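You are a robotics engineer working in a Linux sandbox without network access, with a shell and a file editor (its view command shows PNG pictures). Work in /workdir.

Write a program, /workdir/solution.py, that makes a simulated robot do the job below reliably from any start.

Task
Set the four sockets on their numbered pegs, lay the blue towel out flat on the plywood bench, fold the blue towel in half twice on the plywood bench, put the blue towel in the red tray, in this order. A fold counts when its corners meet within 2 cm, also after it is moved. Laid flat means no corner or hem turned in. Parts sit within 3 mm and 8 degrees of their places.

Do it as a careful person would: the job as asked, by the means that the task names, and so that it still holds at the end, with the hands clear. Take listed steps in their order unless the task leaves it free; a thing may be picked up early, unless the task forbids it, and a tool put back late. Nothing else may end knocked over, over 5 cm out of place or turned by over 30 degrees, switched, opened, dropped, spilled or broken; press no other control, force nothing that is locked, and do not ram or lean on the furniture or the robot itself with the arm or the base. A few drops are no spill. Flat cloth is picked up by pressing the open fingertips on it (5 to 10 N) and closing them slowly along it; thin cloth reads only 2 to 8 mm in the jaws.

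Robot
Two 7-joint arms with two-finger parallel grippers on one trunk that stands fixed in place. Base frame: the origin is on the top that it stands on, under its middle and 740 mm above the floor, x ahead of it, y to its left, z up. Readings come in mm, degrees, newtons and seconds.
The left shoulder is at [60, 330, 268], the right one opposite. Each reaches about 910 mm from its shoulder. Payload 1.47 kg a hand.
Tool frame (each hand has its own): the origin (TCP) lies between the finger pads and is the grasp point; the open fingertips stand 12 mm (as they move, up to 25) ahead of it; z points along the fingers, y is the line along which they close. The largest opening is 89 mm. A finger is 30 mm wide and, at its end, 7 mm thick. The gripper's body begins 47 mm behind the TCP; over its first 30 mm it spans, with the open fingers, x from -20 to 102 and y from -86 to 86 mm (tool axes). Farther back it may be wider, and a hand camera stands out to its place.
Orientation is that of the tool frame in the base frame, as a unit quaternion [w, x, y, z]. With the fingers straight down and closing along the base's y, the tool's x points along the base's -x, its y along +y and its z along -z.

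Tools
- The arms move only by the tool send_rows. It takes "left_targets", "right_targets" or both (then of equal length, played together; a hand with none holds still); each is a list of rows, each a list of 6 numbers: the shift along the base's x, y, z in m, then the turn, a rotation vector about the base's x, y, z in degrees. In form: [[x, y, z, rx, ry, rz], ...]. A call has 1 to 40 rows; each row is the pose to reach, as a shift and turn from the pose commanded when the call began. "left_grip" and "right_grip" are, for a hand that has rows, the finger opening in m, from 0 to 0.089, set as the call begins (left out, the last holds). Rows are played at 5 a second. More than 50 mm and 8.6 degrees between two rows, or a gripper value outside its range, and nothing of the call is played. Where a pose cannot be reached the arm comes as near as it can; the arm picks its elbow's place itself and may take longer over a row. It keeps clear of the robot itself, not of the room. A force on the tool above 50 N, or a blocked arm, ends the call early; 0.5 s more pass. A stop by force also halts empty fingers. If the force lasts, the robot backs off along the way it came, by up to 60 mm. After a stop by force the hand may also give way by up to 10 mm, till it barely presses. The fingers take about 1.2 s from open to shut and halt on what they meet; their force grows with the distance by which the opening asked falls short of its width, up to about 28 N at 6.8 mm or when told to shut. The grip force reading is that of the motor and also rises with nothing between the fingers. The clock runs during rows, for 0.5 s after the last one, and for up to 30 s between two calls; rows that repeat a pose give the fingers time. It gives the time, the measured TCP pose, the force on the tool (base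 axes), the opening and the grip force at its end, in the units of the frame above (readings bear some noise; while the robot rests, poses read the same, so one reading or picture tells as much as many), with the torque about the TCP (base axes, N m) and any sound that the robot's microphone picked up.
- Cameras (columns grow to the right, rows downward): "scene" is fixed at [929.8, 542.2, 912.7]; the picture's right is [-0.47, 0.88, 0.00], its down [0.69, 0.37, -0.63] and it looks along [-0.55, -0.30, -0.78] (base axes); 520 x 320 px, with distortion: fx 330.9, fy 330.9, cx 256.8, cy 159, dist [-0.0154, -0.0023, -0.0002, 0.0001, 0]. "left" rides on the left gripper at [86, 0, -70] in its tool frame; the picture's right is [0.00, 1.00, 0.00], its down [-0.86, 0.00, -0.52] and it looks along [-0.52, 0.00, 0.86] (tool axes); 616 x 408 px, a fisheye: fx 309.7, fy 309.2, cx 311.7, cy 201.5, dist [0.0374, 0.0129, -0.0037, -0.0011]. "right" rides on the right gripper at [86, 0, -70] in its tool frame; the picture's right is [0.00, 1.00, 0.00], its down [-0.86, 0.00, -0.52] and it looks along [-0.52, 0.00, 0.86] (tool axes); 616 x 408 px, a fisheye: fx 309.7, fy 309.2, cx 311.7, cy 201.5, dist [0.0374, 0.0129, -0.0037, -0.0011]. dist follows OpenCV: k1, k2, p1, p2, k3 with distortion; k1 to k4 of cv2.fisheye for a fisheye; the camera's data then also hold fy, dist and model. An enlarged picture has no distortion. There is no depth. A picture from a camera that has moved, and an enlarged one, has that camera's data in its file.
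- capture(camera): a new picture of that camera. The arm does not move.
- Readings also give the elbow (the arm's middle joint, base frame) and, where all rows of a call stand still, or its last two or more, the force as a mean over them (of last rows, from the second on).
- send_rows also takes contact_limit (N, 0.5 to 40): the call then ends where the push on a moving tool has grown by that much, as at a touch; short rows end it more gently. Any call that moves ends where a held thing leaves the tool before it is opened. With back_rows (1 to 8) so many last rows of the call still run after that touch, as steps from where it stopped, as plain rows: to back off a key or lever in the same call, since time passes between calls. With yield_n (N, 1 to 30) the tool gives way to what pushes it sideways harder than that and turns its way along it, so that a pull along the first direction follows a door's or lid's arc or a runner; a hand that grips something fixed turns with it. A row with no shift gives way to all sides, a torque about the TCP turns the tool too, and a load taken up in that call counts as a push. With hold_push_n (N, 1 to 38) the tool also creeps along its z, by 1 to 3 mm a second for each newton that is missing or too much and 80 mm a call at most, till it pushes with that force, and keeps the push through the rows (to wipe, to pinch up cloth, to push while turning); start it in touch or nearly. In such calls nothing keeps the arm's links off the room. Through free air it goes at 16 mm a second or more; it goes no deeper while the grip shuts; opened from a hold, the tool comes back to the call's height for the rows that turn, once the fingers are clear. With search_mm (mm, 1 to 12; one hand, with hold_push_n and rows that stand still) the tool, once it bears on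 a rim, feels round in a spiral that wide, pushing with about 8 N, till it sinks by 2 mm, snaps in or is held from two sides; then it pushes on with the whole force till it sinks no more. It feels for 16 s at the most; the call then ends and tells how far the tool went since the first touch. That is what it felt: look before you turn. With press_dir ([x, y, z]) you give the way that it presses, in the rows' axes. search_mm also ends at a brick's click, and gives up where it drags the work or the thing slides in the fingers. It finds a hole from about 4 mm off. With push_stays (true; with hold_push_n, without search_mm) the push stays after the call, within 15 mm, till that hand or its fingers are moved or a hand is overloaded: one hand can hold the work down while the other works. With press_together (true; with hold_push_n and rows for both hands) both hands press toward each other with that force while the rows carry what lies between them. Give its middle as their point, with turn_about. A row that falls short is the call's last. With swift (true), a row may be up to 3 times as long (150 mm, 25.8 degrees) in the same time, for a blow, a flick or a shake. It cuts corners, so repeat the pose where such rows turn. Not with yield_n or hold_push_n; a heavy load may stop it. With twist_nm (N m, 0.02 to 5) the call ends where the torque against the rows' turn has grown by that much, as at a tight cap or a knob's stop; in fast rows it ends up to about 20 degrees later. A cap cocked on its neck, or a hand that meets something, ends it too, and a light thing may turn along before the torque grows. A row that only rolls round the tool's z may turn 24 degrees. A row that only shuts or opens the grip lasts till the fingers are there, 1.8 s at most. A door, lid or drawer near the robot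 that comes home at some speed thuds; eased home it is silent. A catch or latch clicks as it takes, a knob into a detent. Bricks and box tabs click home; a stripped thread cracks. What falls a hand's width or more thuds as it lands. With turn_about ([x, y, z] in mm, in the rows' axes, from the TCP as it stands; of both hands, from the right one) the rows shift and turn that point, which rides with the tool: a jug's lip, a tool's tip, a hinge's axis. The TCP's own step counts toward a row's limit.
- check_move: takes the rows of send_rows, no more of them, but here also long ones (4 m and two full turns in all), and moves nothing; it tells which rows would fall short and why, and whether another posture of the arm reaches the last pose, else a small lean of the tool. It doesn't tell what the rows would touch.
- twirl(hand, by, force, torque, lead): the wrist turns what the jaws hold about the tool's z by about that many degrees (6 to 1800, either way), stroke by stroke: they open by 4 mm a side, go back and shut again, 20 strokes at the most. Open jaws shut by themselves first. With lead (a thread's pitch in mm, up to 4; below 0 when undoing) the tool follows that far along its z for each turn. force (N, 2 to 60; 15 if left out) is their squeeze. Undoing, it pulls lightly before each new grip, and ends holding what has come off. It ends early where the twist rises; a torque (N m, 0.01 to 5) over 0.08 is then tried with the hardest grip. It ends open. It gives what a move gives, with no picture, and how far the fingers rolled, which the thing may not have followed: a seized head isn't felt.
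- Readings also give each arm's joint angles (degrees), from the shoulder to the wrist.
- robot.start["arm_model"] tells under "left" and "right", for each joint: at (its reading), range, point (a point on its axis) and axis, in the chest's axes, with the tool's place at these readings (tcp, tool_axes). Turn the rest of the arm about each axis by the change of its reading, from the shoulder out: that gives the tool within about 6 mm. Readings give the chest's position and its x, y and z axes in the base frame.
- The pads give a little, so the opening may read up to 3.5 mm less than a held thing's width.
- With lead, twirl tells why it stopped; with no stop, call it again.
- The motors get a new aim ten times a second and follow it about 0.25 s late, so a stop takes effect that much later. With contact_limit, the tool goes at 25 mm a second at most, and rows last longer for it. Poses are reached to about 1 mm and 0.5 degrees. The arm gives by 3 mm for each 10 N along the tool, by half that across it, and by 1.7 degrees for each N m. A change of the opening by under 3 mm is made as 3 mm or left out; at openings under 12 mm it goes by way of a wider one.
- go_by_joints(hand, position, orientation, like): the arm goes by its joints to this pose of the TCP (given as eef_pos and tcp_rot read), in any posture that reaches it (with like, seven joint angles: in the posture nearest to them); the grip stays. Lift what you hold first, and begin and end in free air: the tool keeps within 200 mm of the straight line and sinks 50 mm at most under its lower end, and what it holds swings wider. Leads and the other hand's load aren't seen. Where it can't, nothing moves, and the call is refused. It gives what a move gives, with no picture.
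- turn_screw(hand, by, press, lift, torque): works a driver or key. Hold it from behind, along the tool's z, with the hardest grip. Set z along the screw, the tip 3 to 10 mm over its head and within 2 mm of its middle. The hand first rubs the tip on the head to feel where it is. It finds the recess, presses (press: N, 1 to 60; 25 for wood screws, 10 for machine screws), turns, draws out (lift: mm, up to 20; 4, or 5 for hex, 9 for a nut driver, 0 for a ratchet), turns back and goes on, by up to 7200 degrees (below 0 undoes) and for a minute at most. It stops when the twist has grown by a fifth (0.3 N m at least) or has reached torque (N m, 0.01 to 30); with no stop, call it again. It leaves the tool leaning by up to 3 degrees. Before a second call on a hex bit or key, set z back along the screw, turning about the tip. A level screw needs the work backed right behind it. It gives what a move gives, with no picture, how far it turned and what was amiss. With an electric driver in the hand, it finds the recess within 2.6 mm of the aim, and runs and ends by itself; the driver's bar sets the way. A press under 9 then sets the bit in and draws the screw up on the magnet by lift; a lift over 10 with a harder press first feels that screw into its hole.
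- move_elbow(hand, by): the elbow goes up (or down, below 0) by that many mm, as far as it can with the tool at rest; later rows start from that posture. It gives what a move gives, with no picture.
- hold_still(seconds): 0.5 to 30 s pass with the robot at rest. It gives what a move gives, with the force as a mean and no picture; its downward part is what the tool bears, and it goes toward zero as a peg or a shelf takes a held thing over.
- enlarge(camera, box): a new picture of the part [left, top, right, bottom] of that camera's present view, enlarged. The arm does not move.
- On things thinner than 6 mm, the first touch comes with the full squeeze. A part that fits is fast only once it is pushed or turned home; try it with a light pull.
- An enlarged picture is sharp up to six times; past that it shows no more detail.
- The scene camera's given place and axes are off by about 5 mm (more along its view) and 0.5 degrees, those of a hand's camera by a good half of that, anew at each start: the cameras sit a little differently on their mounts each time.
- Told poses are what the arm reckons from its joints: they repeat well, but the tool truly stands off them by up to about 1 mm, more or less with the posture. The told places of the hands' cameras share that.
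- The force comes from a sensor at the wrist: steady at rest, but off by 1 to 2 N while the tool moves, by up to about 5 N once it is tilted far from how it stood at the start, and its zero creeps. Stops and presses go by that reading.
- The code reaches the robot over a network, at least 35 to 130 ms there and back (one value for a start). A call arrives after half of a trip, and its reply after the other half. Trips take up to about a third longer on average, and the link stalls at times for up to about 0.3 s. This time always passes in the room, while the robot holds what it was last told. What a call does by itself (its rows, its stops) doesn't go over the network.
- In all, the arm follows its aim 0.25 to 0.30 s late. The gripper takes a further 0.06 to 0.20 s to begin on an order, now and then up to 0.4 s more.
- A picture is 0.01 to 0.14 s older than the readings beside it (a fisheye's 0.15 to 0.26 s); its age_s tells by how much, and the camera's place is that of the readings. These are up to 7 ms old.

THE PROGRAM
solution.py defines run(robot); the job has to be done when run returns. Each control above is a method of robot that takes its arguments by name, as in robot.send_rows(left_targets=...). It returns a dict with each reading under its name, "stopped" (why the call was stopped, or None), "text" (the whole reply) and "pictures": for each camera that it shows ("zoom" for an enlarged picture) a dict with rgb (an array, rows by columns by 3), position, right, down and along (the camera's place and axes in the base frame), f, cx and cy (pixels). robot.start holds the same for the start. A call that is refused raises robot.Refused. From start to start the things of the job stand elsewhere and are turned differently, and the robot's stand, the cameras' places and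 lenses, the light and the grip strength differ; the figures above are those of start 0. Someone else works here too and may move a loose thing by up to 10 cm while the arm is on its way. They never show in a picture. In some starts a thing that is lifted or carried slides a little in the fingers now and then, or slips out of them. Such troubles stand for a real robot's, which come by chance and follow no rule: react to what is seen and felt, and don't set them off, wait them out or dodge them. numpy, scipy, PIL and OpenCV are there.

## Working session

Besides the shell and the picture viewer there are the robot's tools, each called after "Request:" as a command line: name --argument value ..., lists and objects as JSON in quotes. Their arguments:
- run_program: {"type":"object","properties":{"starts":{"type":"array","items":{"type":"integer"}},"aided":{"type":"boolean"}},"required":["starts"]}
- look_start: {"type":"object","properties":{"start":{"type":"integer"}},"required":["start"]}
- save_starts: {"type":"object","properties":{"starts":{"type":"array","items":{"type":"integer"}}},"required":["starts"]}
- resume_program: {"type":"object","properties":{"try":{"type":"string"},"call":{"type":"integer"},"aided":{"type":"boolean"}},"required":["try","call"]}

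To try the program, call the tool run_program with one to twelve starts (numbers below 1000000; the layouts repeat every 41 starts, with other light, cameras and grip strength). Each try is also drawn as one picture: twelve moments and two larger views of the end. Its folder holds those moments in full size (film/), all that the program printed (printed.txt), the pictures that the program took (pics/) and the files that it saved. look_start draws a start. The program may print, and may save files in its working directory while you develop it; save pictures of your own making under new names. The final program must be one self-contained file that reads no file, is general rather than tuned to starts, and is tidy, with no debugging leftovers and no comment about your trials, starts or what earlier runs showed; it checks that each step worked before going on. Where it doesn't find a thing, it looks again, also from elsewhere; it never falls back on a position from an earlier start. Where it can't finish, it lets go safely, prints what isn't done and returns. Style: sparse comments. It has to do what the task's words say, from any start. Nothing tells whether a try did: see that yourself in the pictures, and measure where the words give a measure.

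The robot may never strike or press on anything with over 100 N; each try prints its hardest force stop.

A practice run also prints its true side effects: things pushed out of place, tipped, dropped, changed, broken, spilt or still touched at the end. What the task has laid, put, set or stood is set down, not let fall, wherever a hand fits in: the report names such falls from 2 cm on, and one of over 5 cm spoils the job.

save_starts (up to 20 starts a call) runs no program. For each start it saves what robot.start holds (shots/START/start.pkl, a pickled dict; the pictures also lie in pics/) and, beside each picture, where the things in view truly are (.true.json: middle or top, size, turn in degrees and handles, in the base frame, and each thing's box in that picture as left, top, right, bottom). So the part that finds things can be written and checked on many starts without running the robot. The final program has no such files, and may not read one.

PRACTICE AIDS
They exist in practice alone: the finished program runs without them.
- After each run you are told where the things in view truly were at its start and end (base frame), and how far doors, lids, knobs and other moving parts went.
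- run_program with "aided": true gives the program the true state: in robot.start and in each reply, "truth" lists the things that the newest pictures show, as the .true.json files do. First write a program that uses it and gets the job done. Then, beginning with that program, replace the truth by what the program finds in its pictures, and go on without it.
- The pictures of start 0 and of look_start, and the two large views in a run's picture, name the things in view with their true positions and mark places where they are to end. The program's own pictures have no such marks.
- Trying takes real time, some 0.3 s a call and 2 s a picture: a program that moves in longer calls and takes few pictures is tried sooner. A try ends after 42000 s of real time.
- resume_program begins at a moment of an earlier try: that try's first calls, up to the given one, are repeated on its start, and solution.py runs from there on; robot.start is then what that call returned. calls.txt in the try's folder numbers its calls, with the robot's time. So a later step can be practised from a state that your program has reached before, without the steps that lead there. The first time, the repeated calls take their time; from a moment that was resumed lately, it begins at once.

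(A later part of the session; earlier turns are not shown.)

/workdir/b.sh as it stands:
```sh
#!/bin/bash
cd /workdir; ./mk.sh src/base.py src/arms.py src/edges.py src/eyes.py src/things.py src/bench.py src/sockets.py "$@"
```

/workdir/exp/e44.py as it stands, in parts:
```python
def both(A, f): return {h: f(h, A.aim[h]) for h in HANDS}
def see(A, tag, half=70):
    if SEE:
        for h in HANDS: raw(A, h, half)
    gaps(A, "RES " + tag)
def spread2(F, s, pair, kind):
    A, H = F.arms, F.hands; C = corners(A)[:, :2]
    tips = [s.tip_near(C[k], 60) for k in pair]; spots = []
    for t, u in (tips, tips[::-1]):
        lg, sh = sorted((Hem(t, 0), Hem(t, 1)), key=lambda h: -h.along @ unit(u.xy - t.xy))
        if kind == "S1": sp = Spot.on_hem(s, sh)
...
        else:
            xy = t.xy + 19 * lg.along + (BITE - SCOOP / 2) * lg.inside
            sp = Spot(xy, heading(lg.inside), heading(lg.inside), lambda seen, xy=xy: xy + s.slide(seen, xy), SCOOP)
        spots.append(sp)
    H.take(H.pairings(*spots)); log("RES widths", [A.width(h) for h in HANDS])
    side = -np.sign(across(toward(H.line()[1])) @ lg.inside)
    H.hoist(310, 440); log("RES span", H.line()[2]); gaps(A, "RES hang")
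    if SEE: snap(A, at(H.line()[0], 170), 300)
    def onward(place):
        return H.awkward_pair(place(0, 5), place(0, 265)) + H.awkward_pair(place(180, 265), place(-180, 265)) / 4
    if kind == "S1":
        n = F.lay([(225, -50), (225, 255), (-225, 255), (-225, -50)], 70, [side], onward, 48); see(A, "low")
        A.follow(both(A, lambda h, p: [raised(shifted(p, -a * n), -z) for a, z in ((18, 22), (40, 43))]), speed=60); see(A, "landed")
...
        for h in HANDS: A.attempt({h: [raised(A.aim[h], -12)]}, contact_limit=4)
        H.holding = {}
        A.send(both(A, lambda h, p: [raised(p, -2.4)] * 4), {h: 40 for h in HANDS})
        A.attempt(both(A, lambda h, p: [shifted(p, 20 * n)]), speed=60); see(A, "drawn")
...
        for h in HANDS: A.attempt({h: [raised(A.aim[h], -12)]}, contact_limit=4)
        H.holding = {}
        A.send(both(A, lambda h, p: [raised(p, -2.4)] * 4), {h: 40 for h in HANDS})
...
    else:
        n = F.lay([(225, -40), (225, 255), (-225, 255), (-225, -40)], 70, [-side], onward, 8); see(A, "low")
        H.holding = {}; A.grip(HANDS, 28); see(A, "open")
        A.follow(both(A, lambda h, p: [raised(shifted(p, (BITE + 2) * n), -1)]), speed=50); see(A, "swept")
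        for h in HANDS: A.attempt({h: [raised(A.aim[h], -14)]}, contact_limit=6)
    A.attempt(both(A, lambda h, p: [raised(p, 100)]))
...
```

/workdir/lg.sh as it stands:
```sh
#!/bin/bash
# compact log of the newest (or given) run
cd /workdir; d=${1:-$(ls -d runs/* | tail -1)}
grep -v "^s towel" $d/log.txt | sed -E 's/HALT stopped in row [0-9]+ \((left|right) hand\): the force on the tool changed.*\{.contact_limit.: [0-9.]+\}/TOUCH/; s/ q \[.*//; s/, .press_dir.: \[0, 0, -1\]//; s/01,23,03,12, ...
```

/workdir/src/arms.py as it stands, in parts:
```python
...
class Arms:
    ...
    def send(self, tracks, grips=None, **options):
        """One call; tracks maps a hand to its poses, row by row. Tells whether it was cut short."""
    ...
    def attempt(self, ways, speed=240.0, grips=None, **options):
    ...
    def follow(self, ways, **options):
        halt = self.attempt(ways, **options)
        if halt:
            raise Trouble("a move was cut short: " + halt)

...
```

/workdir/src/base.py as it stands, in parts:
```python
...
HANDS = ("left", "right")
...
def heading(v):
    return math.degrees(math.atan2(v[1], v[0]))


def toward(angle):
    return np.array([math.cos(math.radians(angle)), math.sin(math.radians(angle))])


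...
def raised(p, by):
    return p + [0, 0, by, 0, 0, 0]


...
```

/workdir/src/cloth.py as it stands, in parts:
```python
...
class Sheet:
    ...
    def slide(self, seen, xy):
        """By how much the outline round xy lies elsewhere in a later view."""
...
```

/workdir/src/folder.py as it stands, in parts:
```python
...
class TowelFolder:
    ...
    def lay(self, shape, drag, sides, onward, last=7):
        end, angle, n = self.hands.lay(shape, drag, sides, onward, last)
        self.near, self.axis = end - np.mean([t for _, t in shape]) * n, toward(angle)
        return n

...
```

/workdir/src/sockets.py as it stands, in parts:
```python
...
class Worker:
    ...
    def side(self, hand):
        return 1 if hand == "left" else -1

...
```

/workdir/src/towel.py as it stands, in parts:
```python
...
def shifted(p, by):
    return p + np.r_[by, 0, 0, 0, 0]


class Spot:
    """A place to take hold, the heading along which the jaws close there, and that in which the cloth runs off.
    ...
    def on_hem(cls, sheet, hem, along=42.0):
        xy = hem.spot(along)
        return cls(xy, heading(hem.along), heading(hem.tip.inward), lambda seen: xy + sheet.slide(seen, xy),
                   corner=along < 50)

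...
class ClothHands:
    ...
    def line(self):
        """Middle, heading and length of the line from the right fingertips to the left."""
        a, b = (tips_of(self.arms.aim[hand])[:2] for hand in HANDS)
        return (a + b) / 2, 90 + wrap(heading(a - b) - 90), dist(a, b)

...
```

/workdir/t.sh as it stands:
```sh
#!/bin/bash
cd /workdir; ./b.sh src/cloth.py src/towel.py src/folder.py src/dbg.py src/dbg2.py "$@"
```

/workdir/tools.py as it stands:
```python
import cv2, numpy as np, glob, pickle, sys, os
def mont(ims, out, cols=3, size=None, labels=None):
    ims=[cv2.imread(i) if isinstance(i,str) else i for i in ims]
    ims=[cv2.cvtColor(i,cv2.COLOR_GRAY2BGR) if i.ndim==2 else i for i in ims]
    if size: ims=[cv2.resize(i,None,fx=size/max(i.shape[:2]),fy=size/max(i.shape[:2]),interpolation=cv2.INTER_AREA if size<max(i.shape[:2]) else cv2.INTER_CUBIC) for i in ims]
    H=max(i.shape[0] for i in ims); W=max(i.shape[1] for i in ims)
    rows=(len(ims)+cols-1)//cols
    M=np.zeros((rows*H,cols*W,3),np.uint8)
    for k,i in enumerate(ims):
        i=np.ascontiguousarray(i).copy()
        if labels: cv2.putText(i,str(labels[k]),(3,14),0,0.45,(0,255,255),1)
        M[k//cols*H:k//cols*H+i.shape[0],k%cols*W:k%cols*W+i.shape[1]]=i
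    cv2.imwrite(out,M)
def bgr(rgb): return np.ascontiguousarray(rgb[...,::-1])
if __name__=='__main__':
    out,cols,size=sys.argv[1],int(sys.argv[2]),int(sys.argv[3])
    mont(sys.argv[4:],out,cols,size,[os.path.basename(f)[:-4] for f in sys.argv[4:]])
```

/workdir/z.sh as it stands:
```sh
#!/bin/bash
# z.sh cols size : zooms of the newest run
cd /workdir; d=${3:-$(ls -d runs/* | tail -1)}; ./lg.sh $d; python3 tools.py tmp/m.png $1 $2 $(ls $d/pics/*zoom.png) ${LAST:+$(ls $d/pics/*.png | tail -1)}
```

View /workdir/tmp/m.png

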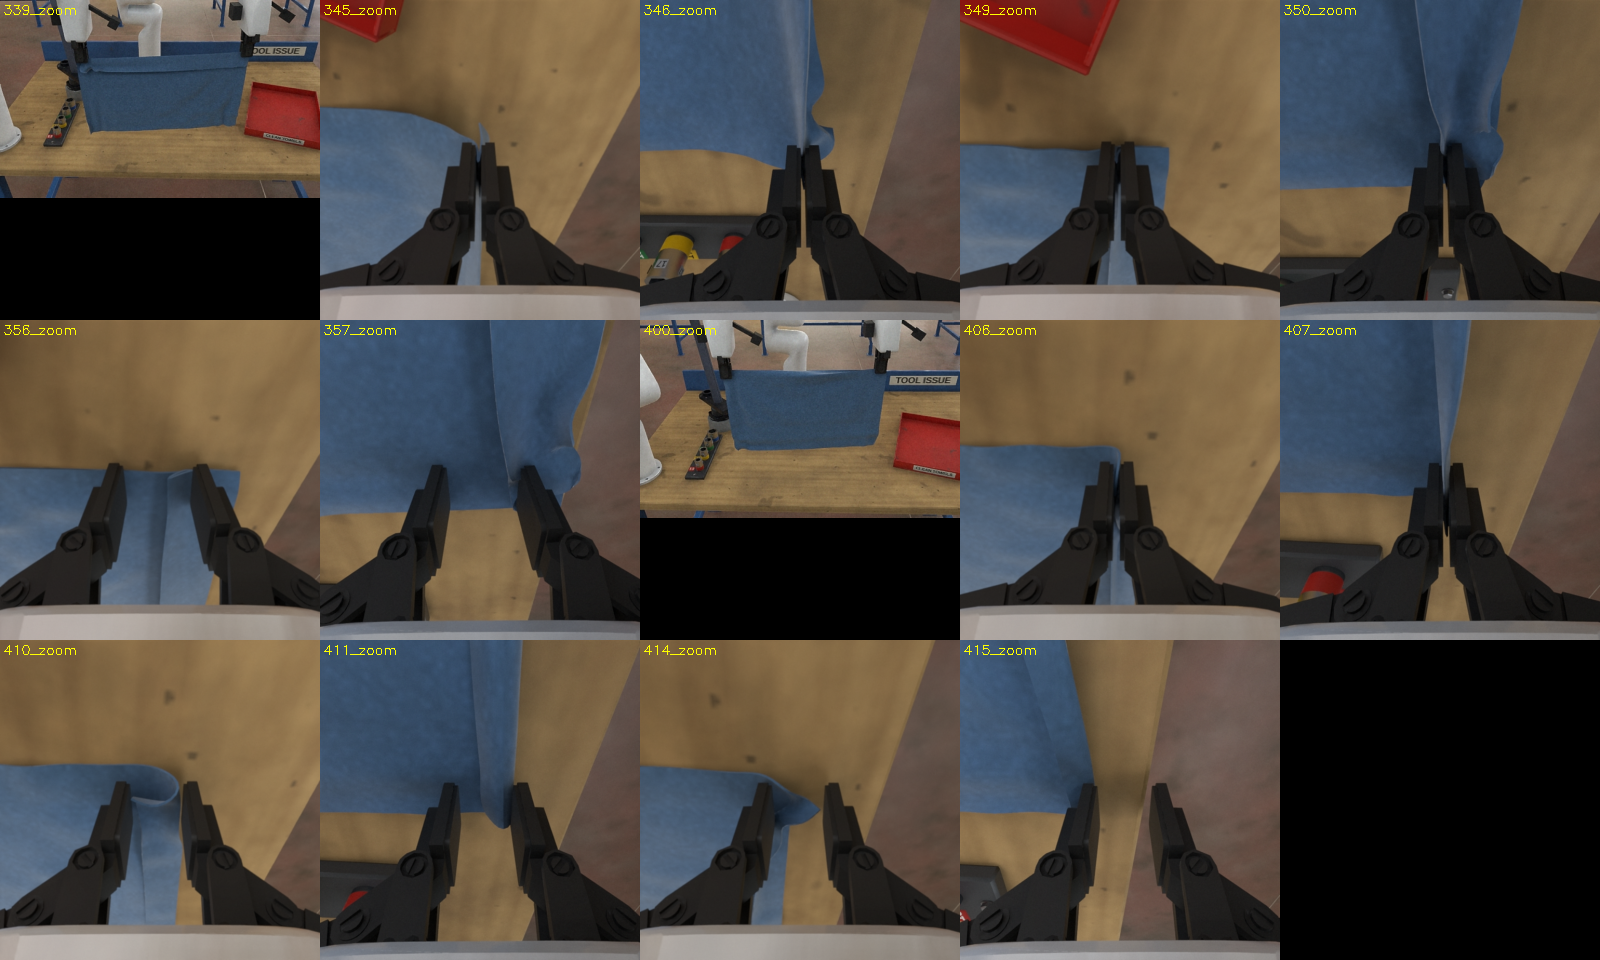

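```bash
cd /workdir; python3 - <<'EOF'
s = open("exp/e44.py").read()
s = s.replace('''        if kind == "S1": sp = Spot.on_hem(s, sh)
''', '''        if kind == "S1": sp = Spot.on_hem(s, sh)
        elif kind[:2] == "S7":
            xy = t.xy + float(kind[3:]) * t.inward
            sp = Spot(xy, heading(t.inward), heading(t.inward), lambda seen, xy=xy: xy + s.slide(seen, xy))
''')
s = s.replace('''        for h in HANDS: A.attempt({h: [raised(A.aim[h], -12)]}, contact_limit=4)
        H.holding = {}
''', '''        A.follow(both(A, lambda h, p: [shifted(p, 62 * n)]), speed=60); see(A, "taut")
        for h in HANDS: A.attempt({h: [raised(A.aim[h], -12)]}, contact_limit=4)
        H.holding = {}
''')
s = s.replace('''[shifted(p, 62 * n)]), speed=60); see(A, "drawn")
''', '''[shifted(p, 20 * n)]), speed=60); see(A, "drawn")
    elif kind[:2] == "S7":
        n = F.lay([(225, -30), (225, 262), (-225, 262), (-225, -30)], 70, [side], onward, 26); see(A, "low")
        out = {h: H.worker.side(h) * toward(H.line()[1]) for h in HANDS}
        A.follow(both(A, lambda h, p: [raised(shifted(p, -a * (out[h] + 0.3 * n)), -z) for a, z in ((10, 13), (17, 21))]), speed=60); see(A, "landed")
        A.follow(both(A, lambda h, p: [shifted(p, 14 * out[h] + 18 * n)]), speed=60)
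        for h in HANDS: A.attempt({h: [raised(A.aim[h], -12)]}, contact_limit=4)
        H.holding = {}
        A.send(both(A, lambda h, p: [raised(p, -2.4)] * 4), {h: 40 for h in HANDS})
        A.attempt(both(A, lambda h, p: [shifted(p, 14 * (n + out[h]))]), speed=60); see(A, "drawn")
''')
open("exp/e44.py", "w").write(s)
EOF
echo 'SEE = True; PLAN = [((2, 3), "S7 38"), ((0, 1), "S7 38"), ((2, 3), "S1")]' > exp/p.py; ./t.sh exp/e30.py exp/e44.py exp/p.py
```

```text
(no output)
```

Request:
resume_program --try "065_start1" --call 253 --aided true

```text
start 1: the program ran to its end; ended at 618 s after 173 calls; force stops 0; side effects: none; picture: runs/071_start1/film.png
truly, at the start (base frame, mm): thirteen millimetre socket middle [214.0, 53.0, 19.0], turned 105.0 degrees; seventeen millimetre socket middle [307.0, 3.0, 19.0], turned -24.0 degrees; nineteen millimetre socket middle [269.0, -128.0, 19.0], turned 45.0 degrees; twenty-four millimetre socket middle [165.0, 97.0, 19.0], turned -89.0 degrees; blue towel middle [378.0, 228.0, 15.0], its own corners [[322.0, 214.0, 1.0], [474.0, 193.0, 1.0], [456.0, 256.0, 13.0], [237.0, 257.0, 1.0]], 25% lying open; plywood bench top [318.0, 247.0, 0.0], turned 45.0 degrees; red tray top [630.0, 457.0, 4.0], turned 27.0 degrees; red tray middle [630.0, 457.0, 15.0], turned 27.0 degrees
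truly, at the end (base frame, mm): thirteen millimetre socket middle [188.0, -191.0, 31.0], turned 135.0 degrees; seventeen millimetre socket middle [151.0, -154.0, 31.0], turned -45.0 degrees; nineteen millimetre socket middle [115.0, -117.0, 31.0], turned 45.0 degrees; twenty-four millimetre socket middle [78.0, -80.0, 31.0], turned -45.0 degrees; blue towel middle [432.0, -1.0, 3.0], its own corners [[191.0, -102.0, 1.0], [471.0, 257.0, 2.0], [649.0, 116.0, 1.0], [363.0, -220.0, 11.0]], 77% lying open; plywood bench top [318.0, 247.0, 0.0], turned 45.0 degrees; red tray top [630.0, 457.0, 4.0], turned 27.0 degrees
```

```bash
cd /workdir; rm -f tmp/m.png; G="RES|LOOK|^ T \[|TROUBLE|imposs| lay " W=200 ./z.sh 7 228
```

```text
[400.1 #9] LOOK Sheet(area 95.8 box 451x295 hid 0 ([ 348. -157.] a91 f9) ([624. 183.] a96 f6) ([401. 352.] a93 f4) ([144. 41.] a94 f7)) misfit [28, 85, 132]
 T [[150, 45, 1], [397, 358, 2], [628, 183, 1], [345, -157, 9]] 0.96 17.0 [399, 442, 281, 290, 498, 518]
RES widths [2.1, 2.9]
RES span 381.84246670578904
RES hang T [[325, -140, 82], [589, 206, 63], [599, 183, 289], [351, -134, 286]] 0.21 319.0 [436, 402, 206, 227, 471, 471]
[440.5 #11 cpu0.2] lay -> ([440. 0.], 50, [ 0.8 -0.6])
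RES low T [[107, -30, 1], [383, 323, 3], [573, 150, 6], [325, -163, 4]] 0.92 38.0 [448, 399, 255, 257, 500, 489]
RES landed T [[109, -33, 1], [383, 323, 3], [570, 141, 1], [330, -155, 9]] 0.92 23.0 [449, 381, 253, 261, 493, 481]
RES drawn T [[116, -43, 1], [389, 316, 3], [628, 140, 1], [341, -209, 9]] 1.0 9.0 [451, 452, 280, 297, 544, 527]
[470.3 #13] LOOK Sheet(area 99.4 box 455x294 hid 0 ([ 352. -208.] a96 f12) ([622. 137.] a87 f5) ([394. 309.] a93 f4) ([124. -43.] a96 f5)) misfit [11, 83, 131]
 T [[117, -43, 1], [389, 316, 3], [626, 139, 1], [344, -207, 9]] 0.99 9.0 [450, 446, 280, 296, 541, 525]
 impossible {'right': '[161.6 -37.8 24. 97.3 -0. 0. ]', 'left': '[398.1 271.5 24. 6.1 0. 0. ]'} row 5: the arm would meet the other arm; short by 135.0 mm and 29.0 de
RES widths [2.5, 2.5]
RES span 386.73197452023794
RES hang T [[145, -44, 294], [380, 292, 288], [428, 270, 60], [189, -84, 84]] 0.21 327.0 [410, 428, 218, 234, 483, 468]
[516.7 #15 cpu0.3] lay -> ([280. 160.], 50, [-0.8 0.6])
RES low T [[146, 8, 9], [394, 328, 7], [611, 173, 1], [320, -161, 9]] 0.92 46.0 [405, 443, 243, 267, 493, 495]
RES landed T [[150, 17, 1], [390, 320, 1], [611, 173, 1], [319, -160, 9]] 0.92 24.0 [387, 443, 245, 265, 487, 485]
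RES drawn T [[93, 20, 1], [383, 377, 2], [610, 184, 1], [317, -151, 9]] 1.0 9.0 [460, 445, 282, 298, 542, 532]
[543.5 #16] LOOK Sheet(area 99.8 box 457x296 hid 0 ([606. 182.] a90 f3) ([386. 367.] a96 f4) ([101. 24.] a92 f4) ([ 319. -154.] a92 f7)) misfit [9, 85, 132]
 T [[94, 22, 1], [383, 373, 2], [610, 185, 1], [317, -151, 9]] 1.0 9.0 [455, 446, 282, 295, 541, 528]
RES widths [2.5, 2.9]
RES span 430.9241878461227
RES hang T [[294, -131, 68], [585, 206, 71], [581, 212, 280], [295, -130, 283]] 0.06 323.0 [445, 446, 215, 209, 495, 492]
[585.7 #18 cpu0.3] lay -> ([440. 0.], 50, [ 0.8 -0.6])
RES low T [[123, -30, 1], [412, 317, 2], [586, 173, 18], [307, -174, 22]] 0.79 61.0 [452, 445, 235, 226, 506, 502]
RES landed T [[123, -36, 1], [411, 316, 2], [576, 181, 1], [286, -156, 12]] 0.74 22.0 [455, 445, 203, 213, 502, 488]
RES taut T [[163, -80, 1], [443, 279, 2], [624, 141, 1], [334, -196, 11]] 0.77 19.0 [455, 445, 207, 228, 511, 487]
RES drawn T [[191, -102, 1], [471, 257, 2], [652, 119, 1], [360, -218, 10]] 0.77 19.0 [455, 446, 205, 228, 511, 488]
[617.6 #20] LOOK Sheet(area 77.4 box 462x233 hid 0 ([ 358. -225.] a101 f7) ([638. 136.] a93 f18) ([476. 250.] a95 f5) ([ 197. -100.] a91 f3)) misfit [50, 88, 132]
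 T [[191, -102, 1], [471, 257, 2], [649, 116, 1], [363, -220, 11]] 0.77 28.0 [455, 441, 209, 227, 507, 489]
```

View /workdir/tmp/m.png

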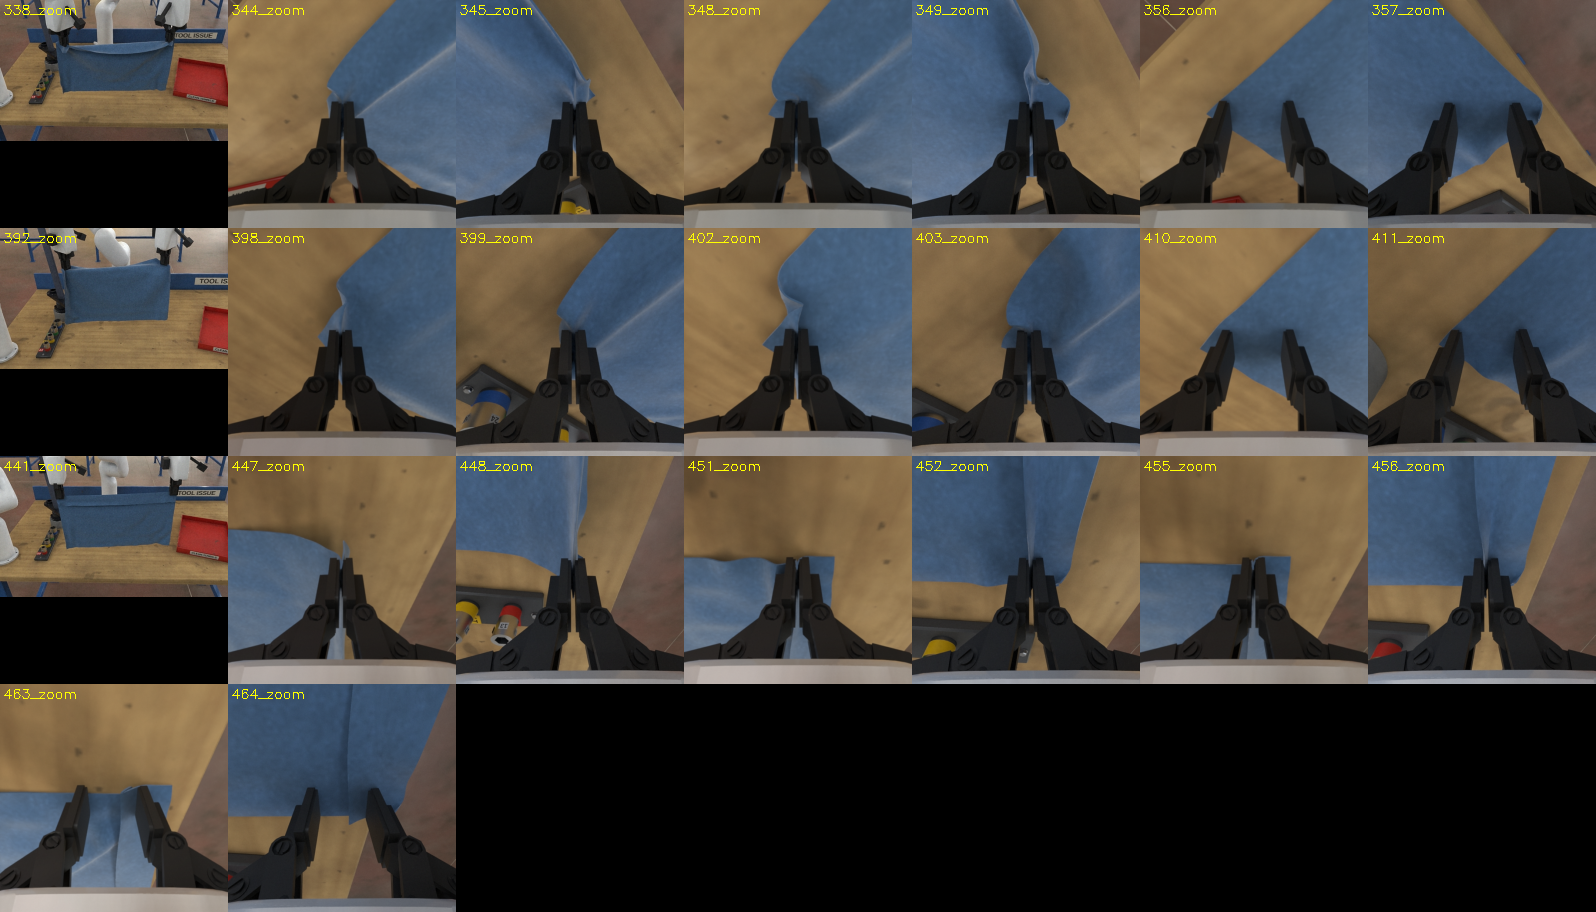

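```bash
cd /workdir && wc -l src/*.py && cat t.sh && cat src/base.py src/arms.py
```

```text
   243 src/arms.py
   161 src/base.py
    93 src/bench.py
   162 src/cloth.py
    89 src/dbg.py
    54 src/dbg2.py
    38 src/edges.py
    87 src/eyes.py
   269 src/folder.py
   380 src/sockets.py
   261 src/things.py
   446 src/towel.py
  2283 total
#!/bin/bash
cd /workdir; ./b.sh src/cloth.py src/towel.py src/folder.py src/dbg.py src/dbg2.py "$@"
import contextlib
import copy
import itertools
import math

import cv2
import numpy as np
from scipy import ndimage, optimize, spatial
from scipy.spatial.transform import Rotation

HANDS = ("left", "right")
OPEN = 89.0
UP = np.array([0.0, 0.0, 1.0])


class Trouble(Exception):
    pass


def other(hand):
    return "right" if hand == "left" else "left"


def wrap(angle, period=360.0):
    return (angle + period / 2) % period - period / 2


def unit(v):
    v = np.asarray(v, float)
    return v / max(np.linalg.norm(v), 1e-9)


def heading(v):
    return math.degrees(math.atan2(v[1], v[0]))


def toward(angle):
    return np.array([math.cos(math.radians(angle)), math.sin(math.radians(angle))])


def at(xy, z):
    return np.array([xy[0], xy[1], z], float)


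def dist(a, b):
    return float(np.linalg.norm(np.asarray(a, float) - np.asarray(b, float)))


def across(v):
    return np.array([-v[1], v[0]])


def pose(xy, z, yaw, lean=(0.0, 0.0)):
    """Position, heading of the camera side, and the level direction (degrees long) in which the fingers swing."""
    return np.array([xy[0], xy[1], z, yaw, lean[0], lean[1]], float)


def swing(lean):
    return Rotation.from_rotvec([lean[1], -lean[0], 0.0], degrees=True)


def tool_rot(p):
    return swing(p[4:]) * Rotation.from_euler("ZX", [p[3], 180.0], degrees=True)


def pose_of(pos, rot, near_yaw):
    fingers = rot.apply(UP)
    lean = unit(fingers[:2]) * math.degrees(math.acos(np.clip(-fingers[2], -1, 1)))
    yaw = heading((swing(lean).inv() * rot).apply([1, 0, 0]))
    return pose(pos, pos[2], near_yaw + wrap(yaw - near_yaw), lean)


def pitched(xy, z, yaw, pitch):
    return pose(xy, z, yaw, pitch * toward(yaw))


def raised(p, by):
    return p + [0, 0, by, 0, 0, 0]


class Picture:
    def __init__(self, data):
        self.data = data
        self.rgb = np.ascontiguousarray(data["rgb"]).astype(np.uint8)
        self.pos = np.array(data["position"], float)
        self.axes = np.array([data["right"], data["down"], data["along"]], float)
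        self.f = np.array([data["f"], data.get("fy", data["f"])], float)
        self.c = np.array([data["cx"], data["cy"]], float)
        self.model = data.get("model")
        self.k = np.array(data.get("dist", np.zeros(5)), float)
        self.h, self.w = self.rgb.shape[:2]

    def project(self, points):
        q = (np.asarray(points, float) - self.pos) @ self.axes.T
        k = self.k
        if self.model == "fisheye":
            r = np.maximum(np.hypot(q[..., 0], q[..., 1]), 1e-9)
            t = np.arctan2(r, q[..., 2])
            t2 = t * t
            bent = t * (1 + t2 * (k[0] + t2 * (k[1] + t2 * (k[2] + t2 * k[3]))))
            uv = q[..., :2] * (np.where(t < 1.4, bent, 9.0) / r)[..., None]
        else:
            uv = q[..., :2] / np.maximum(q[..., 2:], 1e-3)
            r2 = np.minimum((uv ** 2).sum(-1, keepdims=True), 2.0)
            uv = uv * (1 + r2 * (k[0] + r2 * k[1]))
        return uv * self.f + self.c

    def rays(self, pixels):
        uv = (np.asarray(pixels, float) - self.c) / self.f
        bent = np.maximum(np.linalg.norm(uv, axis=-1, keepdims=True), 1e-9)
        k, t = self.k, bent
        for _ in range(8):
            t2 = t * t
            if self.model == "fisheye":
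                t = bent / (1 + t2 * (k[0] + t2 * (k[1] + t2 * (k[2] + t2 * k[3]))))
            else:
                t = bent / (1 + t2 * (k[0] + t2 * k[1]))
        if self.model != "fisheye":
            t = np.arctan(t)
        return np.concatenate([uv / bent * np.sin(t), np.cos(t)], -1) @ self.axes

    def on_plane(self, pixels, z):
        d = self.rays(pixels)
        return self.pos + d * ((z - self.pos[2]) / np.minimum(d[..., 2:], -1e-3))

    def shows(self, points, margin=0):
        uv = self.project(points)
        return ((uv >= margin) & (uv <= np.array([self.w, self.h]) - 1 - margin)).all(-1)

    def sample(self, points, image):
        uv = self.project(points).astype(np.float32)
        return cv2.remap(image, uv[..., 0], uv[..., 1], cv2.INTER_LINEAR)

    def placed(self, pos, axes):
        twin = copy.copy(self)
        twin.pos, twin.axes = pos, axes
        return twin

    def nudged(self, error):
        """Corrected by a shift along the camera's own axes and a roll."""
        turn = Rotation.from_rotvec(error[3] * self.axes[2], degrees=True)
        return self.placed(self.pos + error[:3] @ self.axes, turn.apply(self.axes))


class Grid:
    """A raster on the bench: columns along x, rows along y."""

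    def __init__(self, centre, half, step):
        self.step = step
        self.shape = tuple(int(2 * h / step) + 1 for h in np.broadcast_to(half, 2)[::-1])
        self.origin = np.asarray(centre[:2], float) - (np.array(self.shape[::-1]) - 1) * step / 2

    def points(self, z=0.0):
        v, u = np.indices(self.shape)
        return np.dstack([self.origin[0] + u * self.step, self.origin[1] + v * self.step, np.full(self.shape, z)])

    def xy(self, cells):
        return self.origin + np.asarray(cells, float) * self.step

    def cells(self, xy):
        return (np.asarray(xy, float)[..., :2] - self.origin) / self.step
def fingertip(opening):
    return 25 - 13 * (opening / OPEN) ** 2.6


def hand_points(opening):
    """The hand's outside, in tool axes."""
    steps = ((0, 0), (7, 0), (7, 9), (13, 19), (13, 32), (23, 42), (38, 58))
    fingers = [(x, side * (opening / 2 + out), fingertip(opening) - back)
               for x in np.linspace(-15, 15, 5) for out, back in steps for side in (1, -1)]
    blocks = (((-20, 20), (-45, -15, 15, 45), (-47,)), ((-38, 38), (-45, -15, 15, 45), (-70, -100, -150, -210)),
              ((-72,), (-25, 0, 25), (-85, -105, -125)), ((55, 75, 102), (-18, 0, 18), (-52, -85)))
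    return np.array(fingers + [p for block in blocks for p in itertools.product(*block)], float)


def hand_gap(a, b):
    if dist(a[:3], b[:3]) > 480:
        return math.inf
    return spatial.distance.cdist(*(p[:3] + tool_rot(p).apply(hand_points(40)) for p in (a, b))).min()


class Arms:
    """Both arms in absolute terms. Yaw is not wrapped, so that it follows the last joint."""

    def __init__(self, robot):
        self.robot = robot
        self.now = {}
        self.aim = {}
        self.moving = False
        self.note(robot.start)
        model = robot.start["arm_model"]
        self.shoulder = {h: np.array(model[h]["point"][0]) + robot.start["chest position"] for h in HANDS}
        for hand in HANDS:
            sign = -np.sign(model[hand]["axis"][0][2])
            self.aim[hand] = pose(self.pos(hand), 0, self.azimuth(hand, self.pos(hand)) + sign * self.joints(hand)[6])
            self.settle(hand)

    def note(self, reply):
        self.now.update({k: v for k, v in reply.items() if k != "pictures"})
        return reply

    def pos(self, hand):
        return np.array(self.now[hand + "_eef_pos"], float)

    def rot(self, hand):
        w, x, y, z = self.now[hand + "_tcp_rot"]
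        return Rotation.from_quat([x, y, z, w])

    def force(self, hand):
        return np.array(self.now[hand + "_wrist_force"], float)

    def width(self, hand):
        return float(self.now[hand + "_grip_width"])

    def joints(self, hand):
        return np.array(self.now[hand + "_joint angles"], float)

    def outward(self, hand, xy):
        return unit(np.asarray(xy[:2]) - self.shoulder[hand][:2])

    def azimuth(self, hand, xy):
        return heading(self.outward(hand, xy))

    def radius(self, hand, xy):
        return dist(xy[:2], self.shoulder[hand][:2])

    def wrist(self, hand, p):
        """Where the wrist comes to stand, from the shoulder."""
        return p[:3] + swing(p[4:]).apply(at(-76 * self.outward(hand, p), 247)) - self.shoulder[hand]

    def stretch(self, hand, p):
        wrist = self.wrist(hand, p)
        if wrist[2] < 0 and math.hypot(*wrist[:2]) < 300:
            wrist[2] = 0
        return float(np.linalg.norm(wrist))

    def strain(self, hand, p):
        """How awkward a pose is for the arm."""
        twist, stretch = abs(p[3] - self.azimuth(hand, p)), self.stretch(hand, p)
        apart = min(self.radius(other(hand), p[:3] + swing(p[4:]).apply(UP * back)) for back in (80, 247))
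        if twist > 155 or not 130 < stretch < 665 or apart < 228 or abs(heading(self.wrist(hand, p))) > 135:
            return math.inf
        return ((twist / 100) ** 2 + (max(0, 190 - stretch) / 25) ** 2 + (max(0, stretch - 570) / 40) ** 2
                + (max(0, 280 - apart) / 30) ** 2 + math.hypot(*p[4:]) / 30)

    def reaching(self, hand, xy, z, yaw=None):
        """Fingers as nearly down as the arm's length allows."""
        yaw = self.aim[hand][3] if yaw is None else yaw
        out = self.outward(hand, xy)
        sense = 1 if self.stretch(hand, pose(xy, z, yaw)) > 400 else -1
        for lean in range(0, 64, 3):
            p = pose(xy, z, yaw, sense * lean * out)
            if 190 < self.stretch(hand, p) < 620:
                break
        return p

    def settle(self, hand):
        """Take the measured pose as the commanded one."""
        self.aim[hand] = pose_of(self.pos(hand), self.rot(hand), self.aim[hand][3])

    def easy_yaw(self, hand, xy, yaw, period=360.0):
        """The equivalent of yaw that keeps the last joint nearest its middle."""
        middle = self.azimuth(hand, xy)
        return middle + wrap(yaw - middle, period)

    def here(self, hand, xy=None, z=None, yaw=None, lean=None):
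        now = self.aim[hand]
        return pose(now if xy is None else xy, now[2] if z is None else z,
                    now[3] if yaw is None else yaw, now[4:] if lean is None else lean)

    def rows(self, hand, poses):
        start = self.aim[hand]
        back = tool_rot(start).inv()
        return [[float(v) for v in np.r_[(p[:3] - start[:3]) / 1000, (tool_rot(p) * back).as_rotvec(degrees=True)]]
                for p in poses]

    def send(self, tracks, grips=None, **options):
        """One call; tracks maps a hand to its poses, row by row. Tells whether it was cut short."""
        for hand, poses in tracks.items():
            options[hand + "_targets"] = self.rows(hand, poses)
        for hand, opening in (grips or {}).items():
            options[hand + "_grip"] = float(np.clip(opening, 0, OPEN)) / 1000
        reply = self.note(self.robot.send_rows(**options))
        self.moving = True
        halt = reply["stopped"] or next((key for key in reply if "out of reach" in key), None)
        for hand, poses in tracks.items():
            self.aim[hand] = np.array(poses[-1], float)
            if halt or "hold_push_n" in options:
                self.settle(hand)
        return halt

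    def tracks(self, ways, speed):
        """Rows through the way points of each hand, leg by leg in step."""
        here = {h: self.aim[h] for h in ways}
        tracks = {h: [] for h in ways}
        for leg in range(len(next(iter(ways.values())))):
            count = 0
            for h in ways:
                step = ways[h][leg] - here[h]
                sinking = step[2] < 0 and ways[h][leg][2] < 130
                count = max(count, math.ceil(np.linalg.norm(step[:3]) / min(speed / 5, 48) - 0.01),
                            math.ceil(-step[2] / 18 - 0.01) * sinking,
                            math.ceil((abs(step[3]) + np.linalg.norm(step[4:])) / 8.4 - 0.01))
            for h in ways:
                tracks[h] += list(np.linspace(here[h], ways[h][leg], count + 1)[1:])
                here[h] = ways[h][leg]
        return {h: t or [ways[h][-1]] for h, t in tracks.items()}

    def way(self, hand, goal, z, start=None):
        """Up to height z, round the arm's own foot, and down."""
        start = self.aim[hand] if start is None else start
        a, b = raised(start, max(0, z - start[2])), raised(goal, max(0, z - goal[2]))
        points, first, last = [a], self.azimuth(hand, a), self.azimuth(hand, b)
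        nearest = min(self.radius(hand, p) for p in np.linspace(a, b, 11))
        if nearest < 220 and abs(last - first) > 30:
            for share in np.linspace(0, 1, 2 + int(abs(last - first) / 30))[1:-1]:
                radius = max(230, (1 - share) * self.radius(hand, a) + share * self.radius(hand, b))
                xy = self.shoulder[hand][:2] + radius * toward(first + share * (last - first))
                points.append(np.r_[xy, (a + share * (b - a))[2:]])
        return points + [b, goal]

    def withdraw(self, hand, z):
        """Up to height z; where that is barred, back along the fingers or away from the robot."""
        for _ in range(4):
            p = self.aim[hand]
            if p[2] > z - 3 or not self.attempt({hand: [self.here(hand, z=z)]}):
                return
            p = self.aim[hand]
            for way in (swing(p[4:]).apply(UP), at(unit(p[:2]), 1), at(self.outward(hand, p), 1),
                        at(self.outward(other(hand), p), 0.3)):
                steps = [p + np.r_[d * way, 0, 0, 0] for d in (10, 20, 30)]
                if self.possible({hand: steps}) and not self.attempt({hand: steps[-1:]}):
                    break

    def astray(self, hand):
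        """Whether the upper arm has rolled so far that rows may soon lead nowhere."""
        return abs(self.joints(hand)[2]) > 65

    def unwind(self, hand, goal, like):
        self.withdraw(hand, 220)
        x, y, z, w = tool_rot(goal).as_quat()
        try:
            self.note(self.robot.go_by_joints(hand=hand, position=goal[:3].tolist(), orientation=[w, x, y, z], like=like))
        except self.robot.Refused:
            return
        self.aim[hand], self.moving = goal, True
        self.settle(hand)

    def clashes(self, tracks):
        """Whether these rows bring one hand against the other."""
        least = min(20, hand_gap(*self.aim.values()) - 2)
        return any(hand_gap(*row) < least for row in zip(*(tracks.get(h, itertools.repeat(self.aim[h])) for h in HANDS)))

    def possible(self, ways):
        if self.clashes(self.tracks(ways, 240)):
            return False
        here = {h: self.aim[h] for h in ways}
        tracks = {h: [] for h in ways}
        for leg in zip(*ways.values()):
            if all(np.allclose(p, here[h]) for h, p in zip(ways, leg)):
                continue
            count = 1 + int(max(np.abs(p - here[h])[3:].sum() for h, p in zip(ways, leg)) / 60)
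            for h, p in zip(ways, leg):
                tracks[h] += list(np.linspace(here[h], p, count + 1)[1:])
                here[h] = p
        if not any(tracks.values()):
            return True
        picks = np.unique(np.linspace(0, max(map(len, tracks.values())) - 1, 40).round().astype(int))
        try:
            reply = self.robot.check_move(**{h + "_targets": self.rows(h, np.array(t)[picks]) for h, t in tracks.items()})
        except self.robot.Refused:
            return False
        return not any("fall short" in key for key in reply)

    def attempt(self, ways, speed=240.0, grips=None, **options):
        tracks = self.tracks(ways, speed)
        if self.clashes(tracks):
            return "the hands would touch"
        while True:
            total = len(next(iter(tracks.values())))
            count = 1
            while count < min(40, total) and all(
                    np.abs(t[count][3:] - self.aim[h][3:]).sum() < 170 for h, t in tracks.items()):
                count += 1
            halt = self.send({h: t[:count] for h, t in tracks.items()}, grips, **options)
            if halt or count == total:
                return halt
            tracks, grips = {h: t[count:] for h, t in tracks.items()}, None

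    def follow(self, ways, **options):
        halt = self.attempt(ways, **options)
        if halt:
            raise Trouble("a move was cut short: " + halt)

    def move(self, hand, *way, grip=None, **options):
        self.follow({hand: list(way)}, grips=None if grip is None else {hand: grip}, **options)

    def grip(self, hands, opening, rows=1, **options):
        hands = [hands] if isinstance(hands, str) else hands
        return self.send({h: [self.aim[h]] * rows for h in hands}, {h: opening for h in hands}, **options)

    def wait(self, seconds):
        self.note(self.robot.hold_still(seconds=seconds))
        self.moving = False
```

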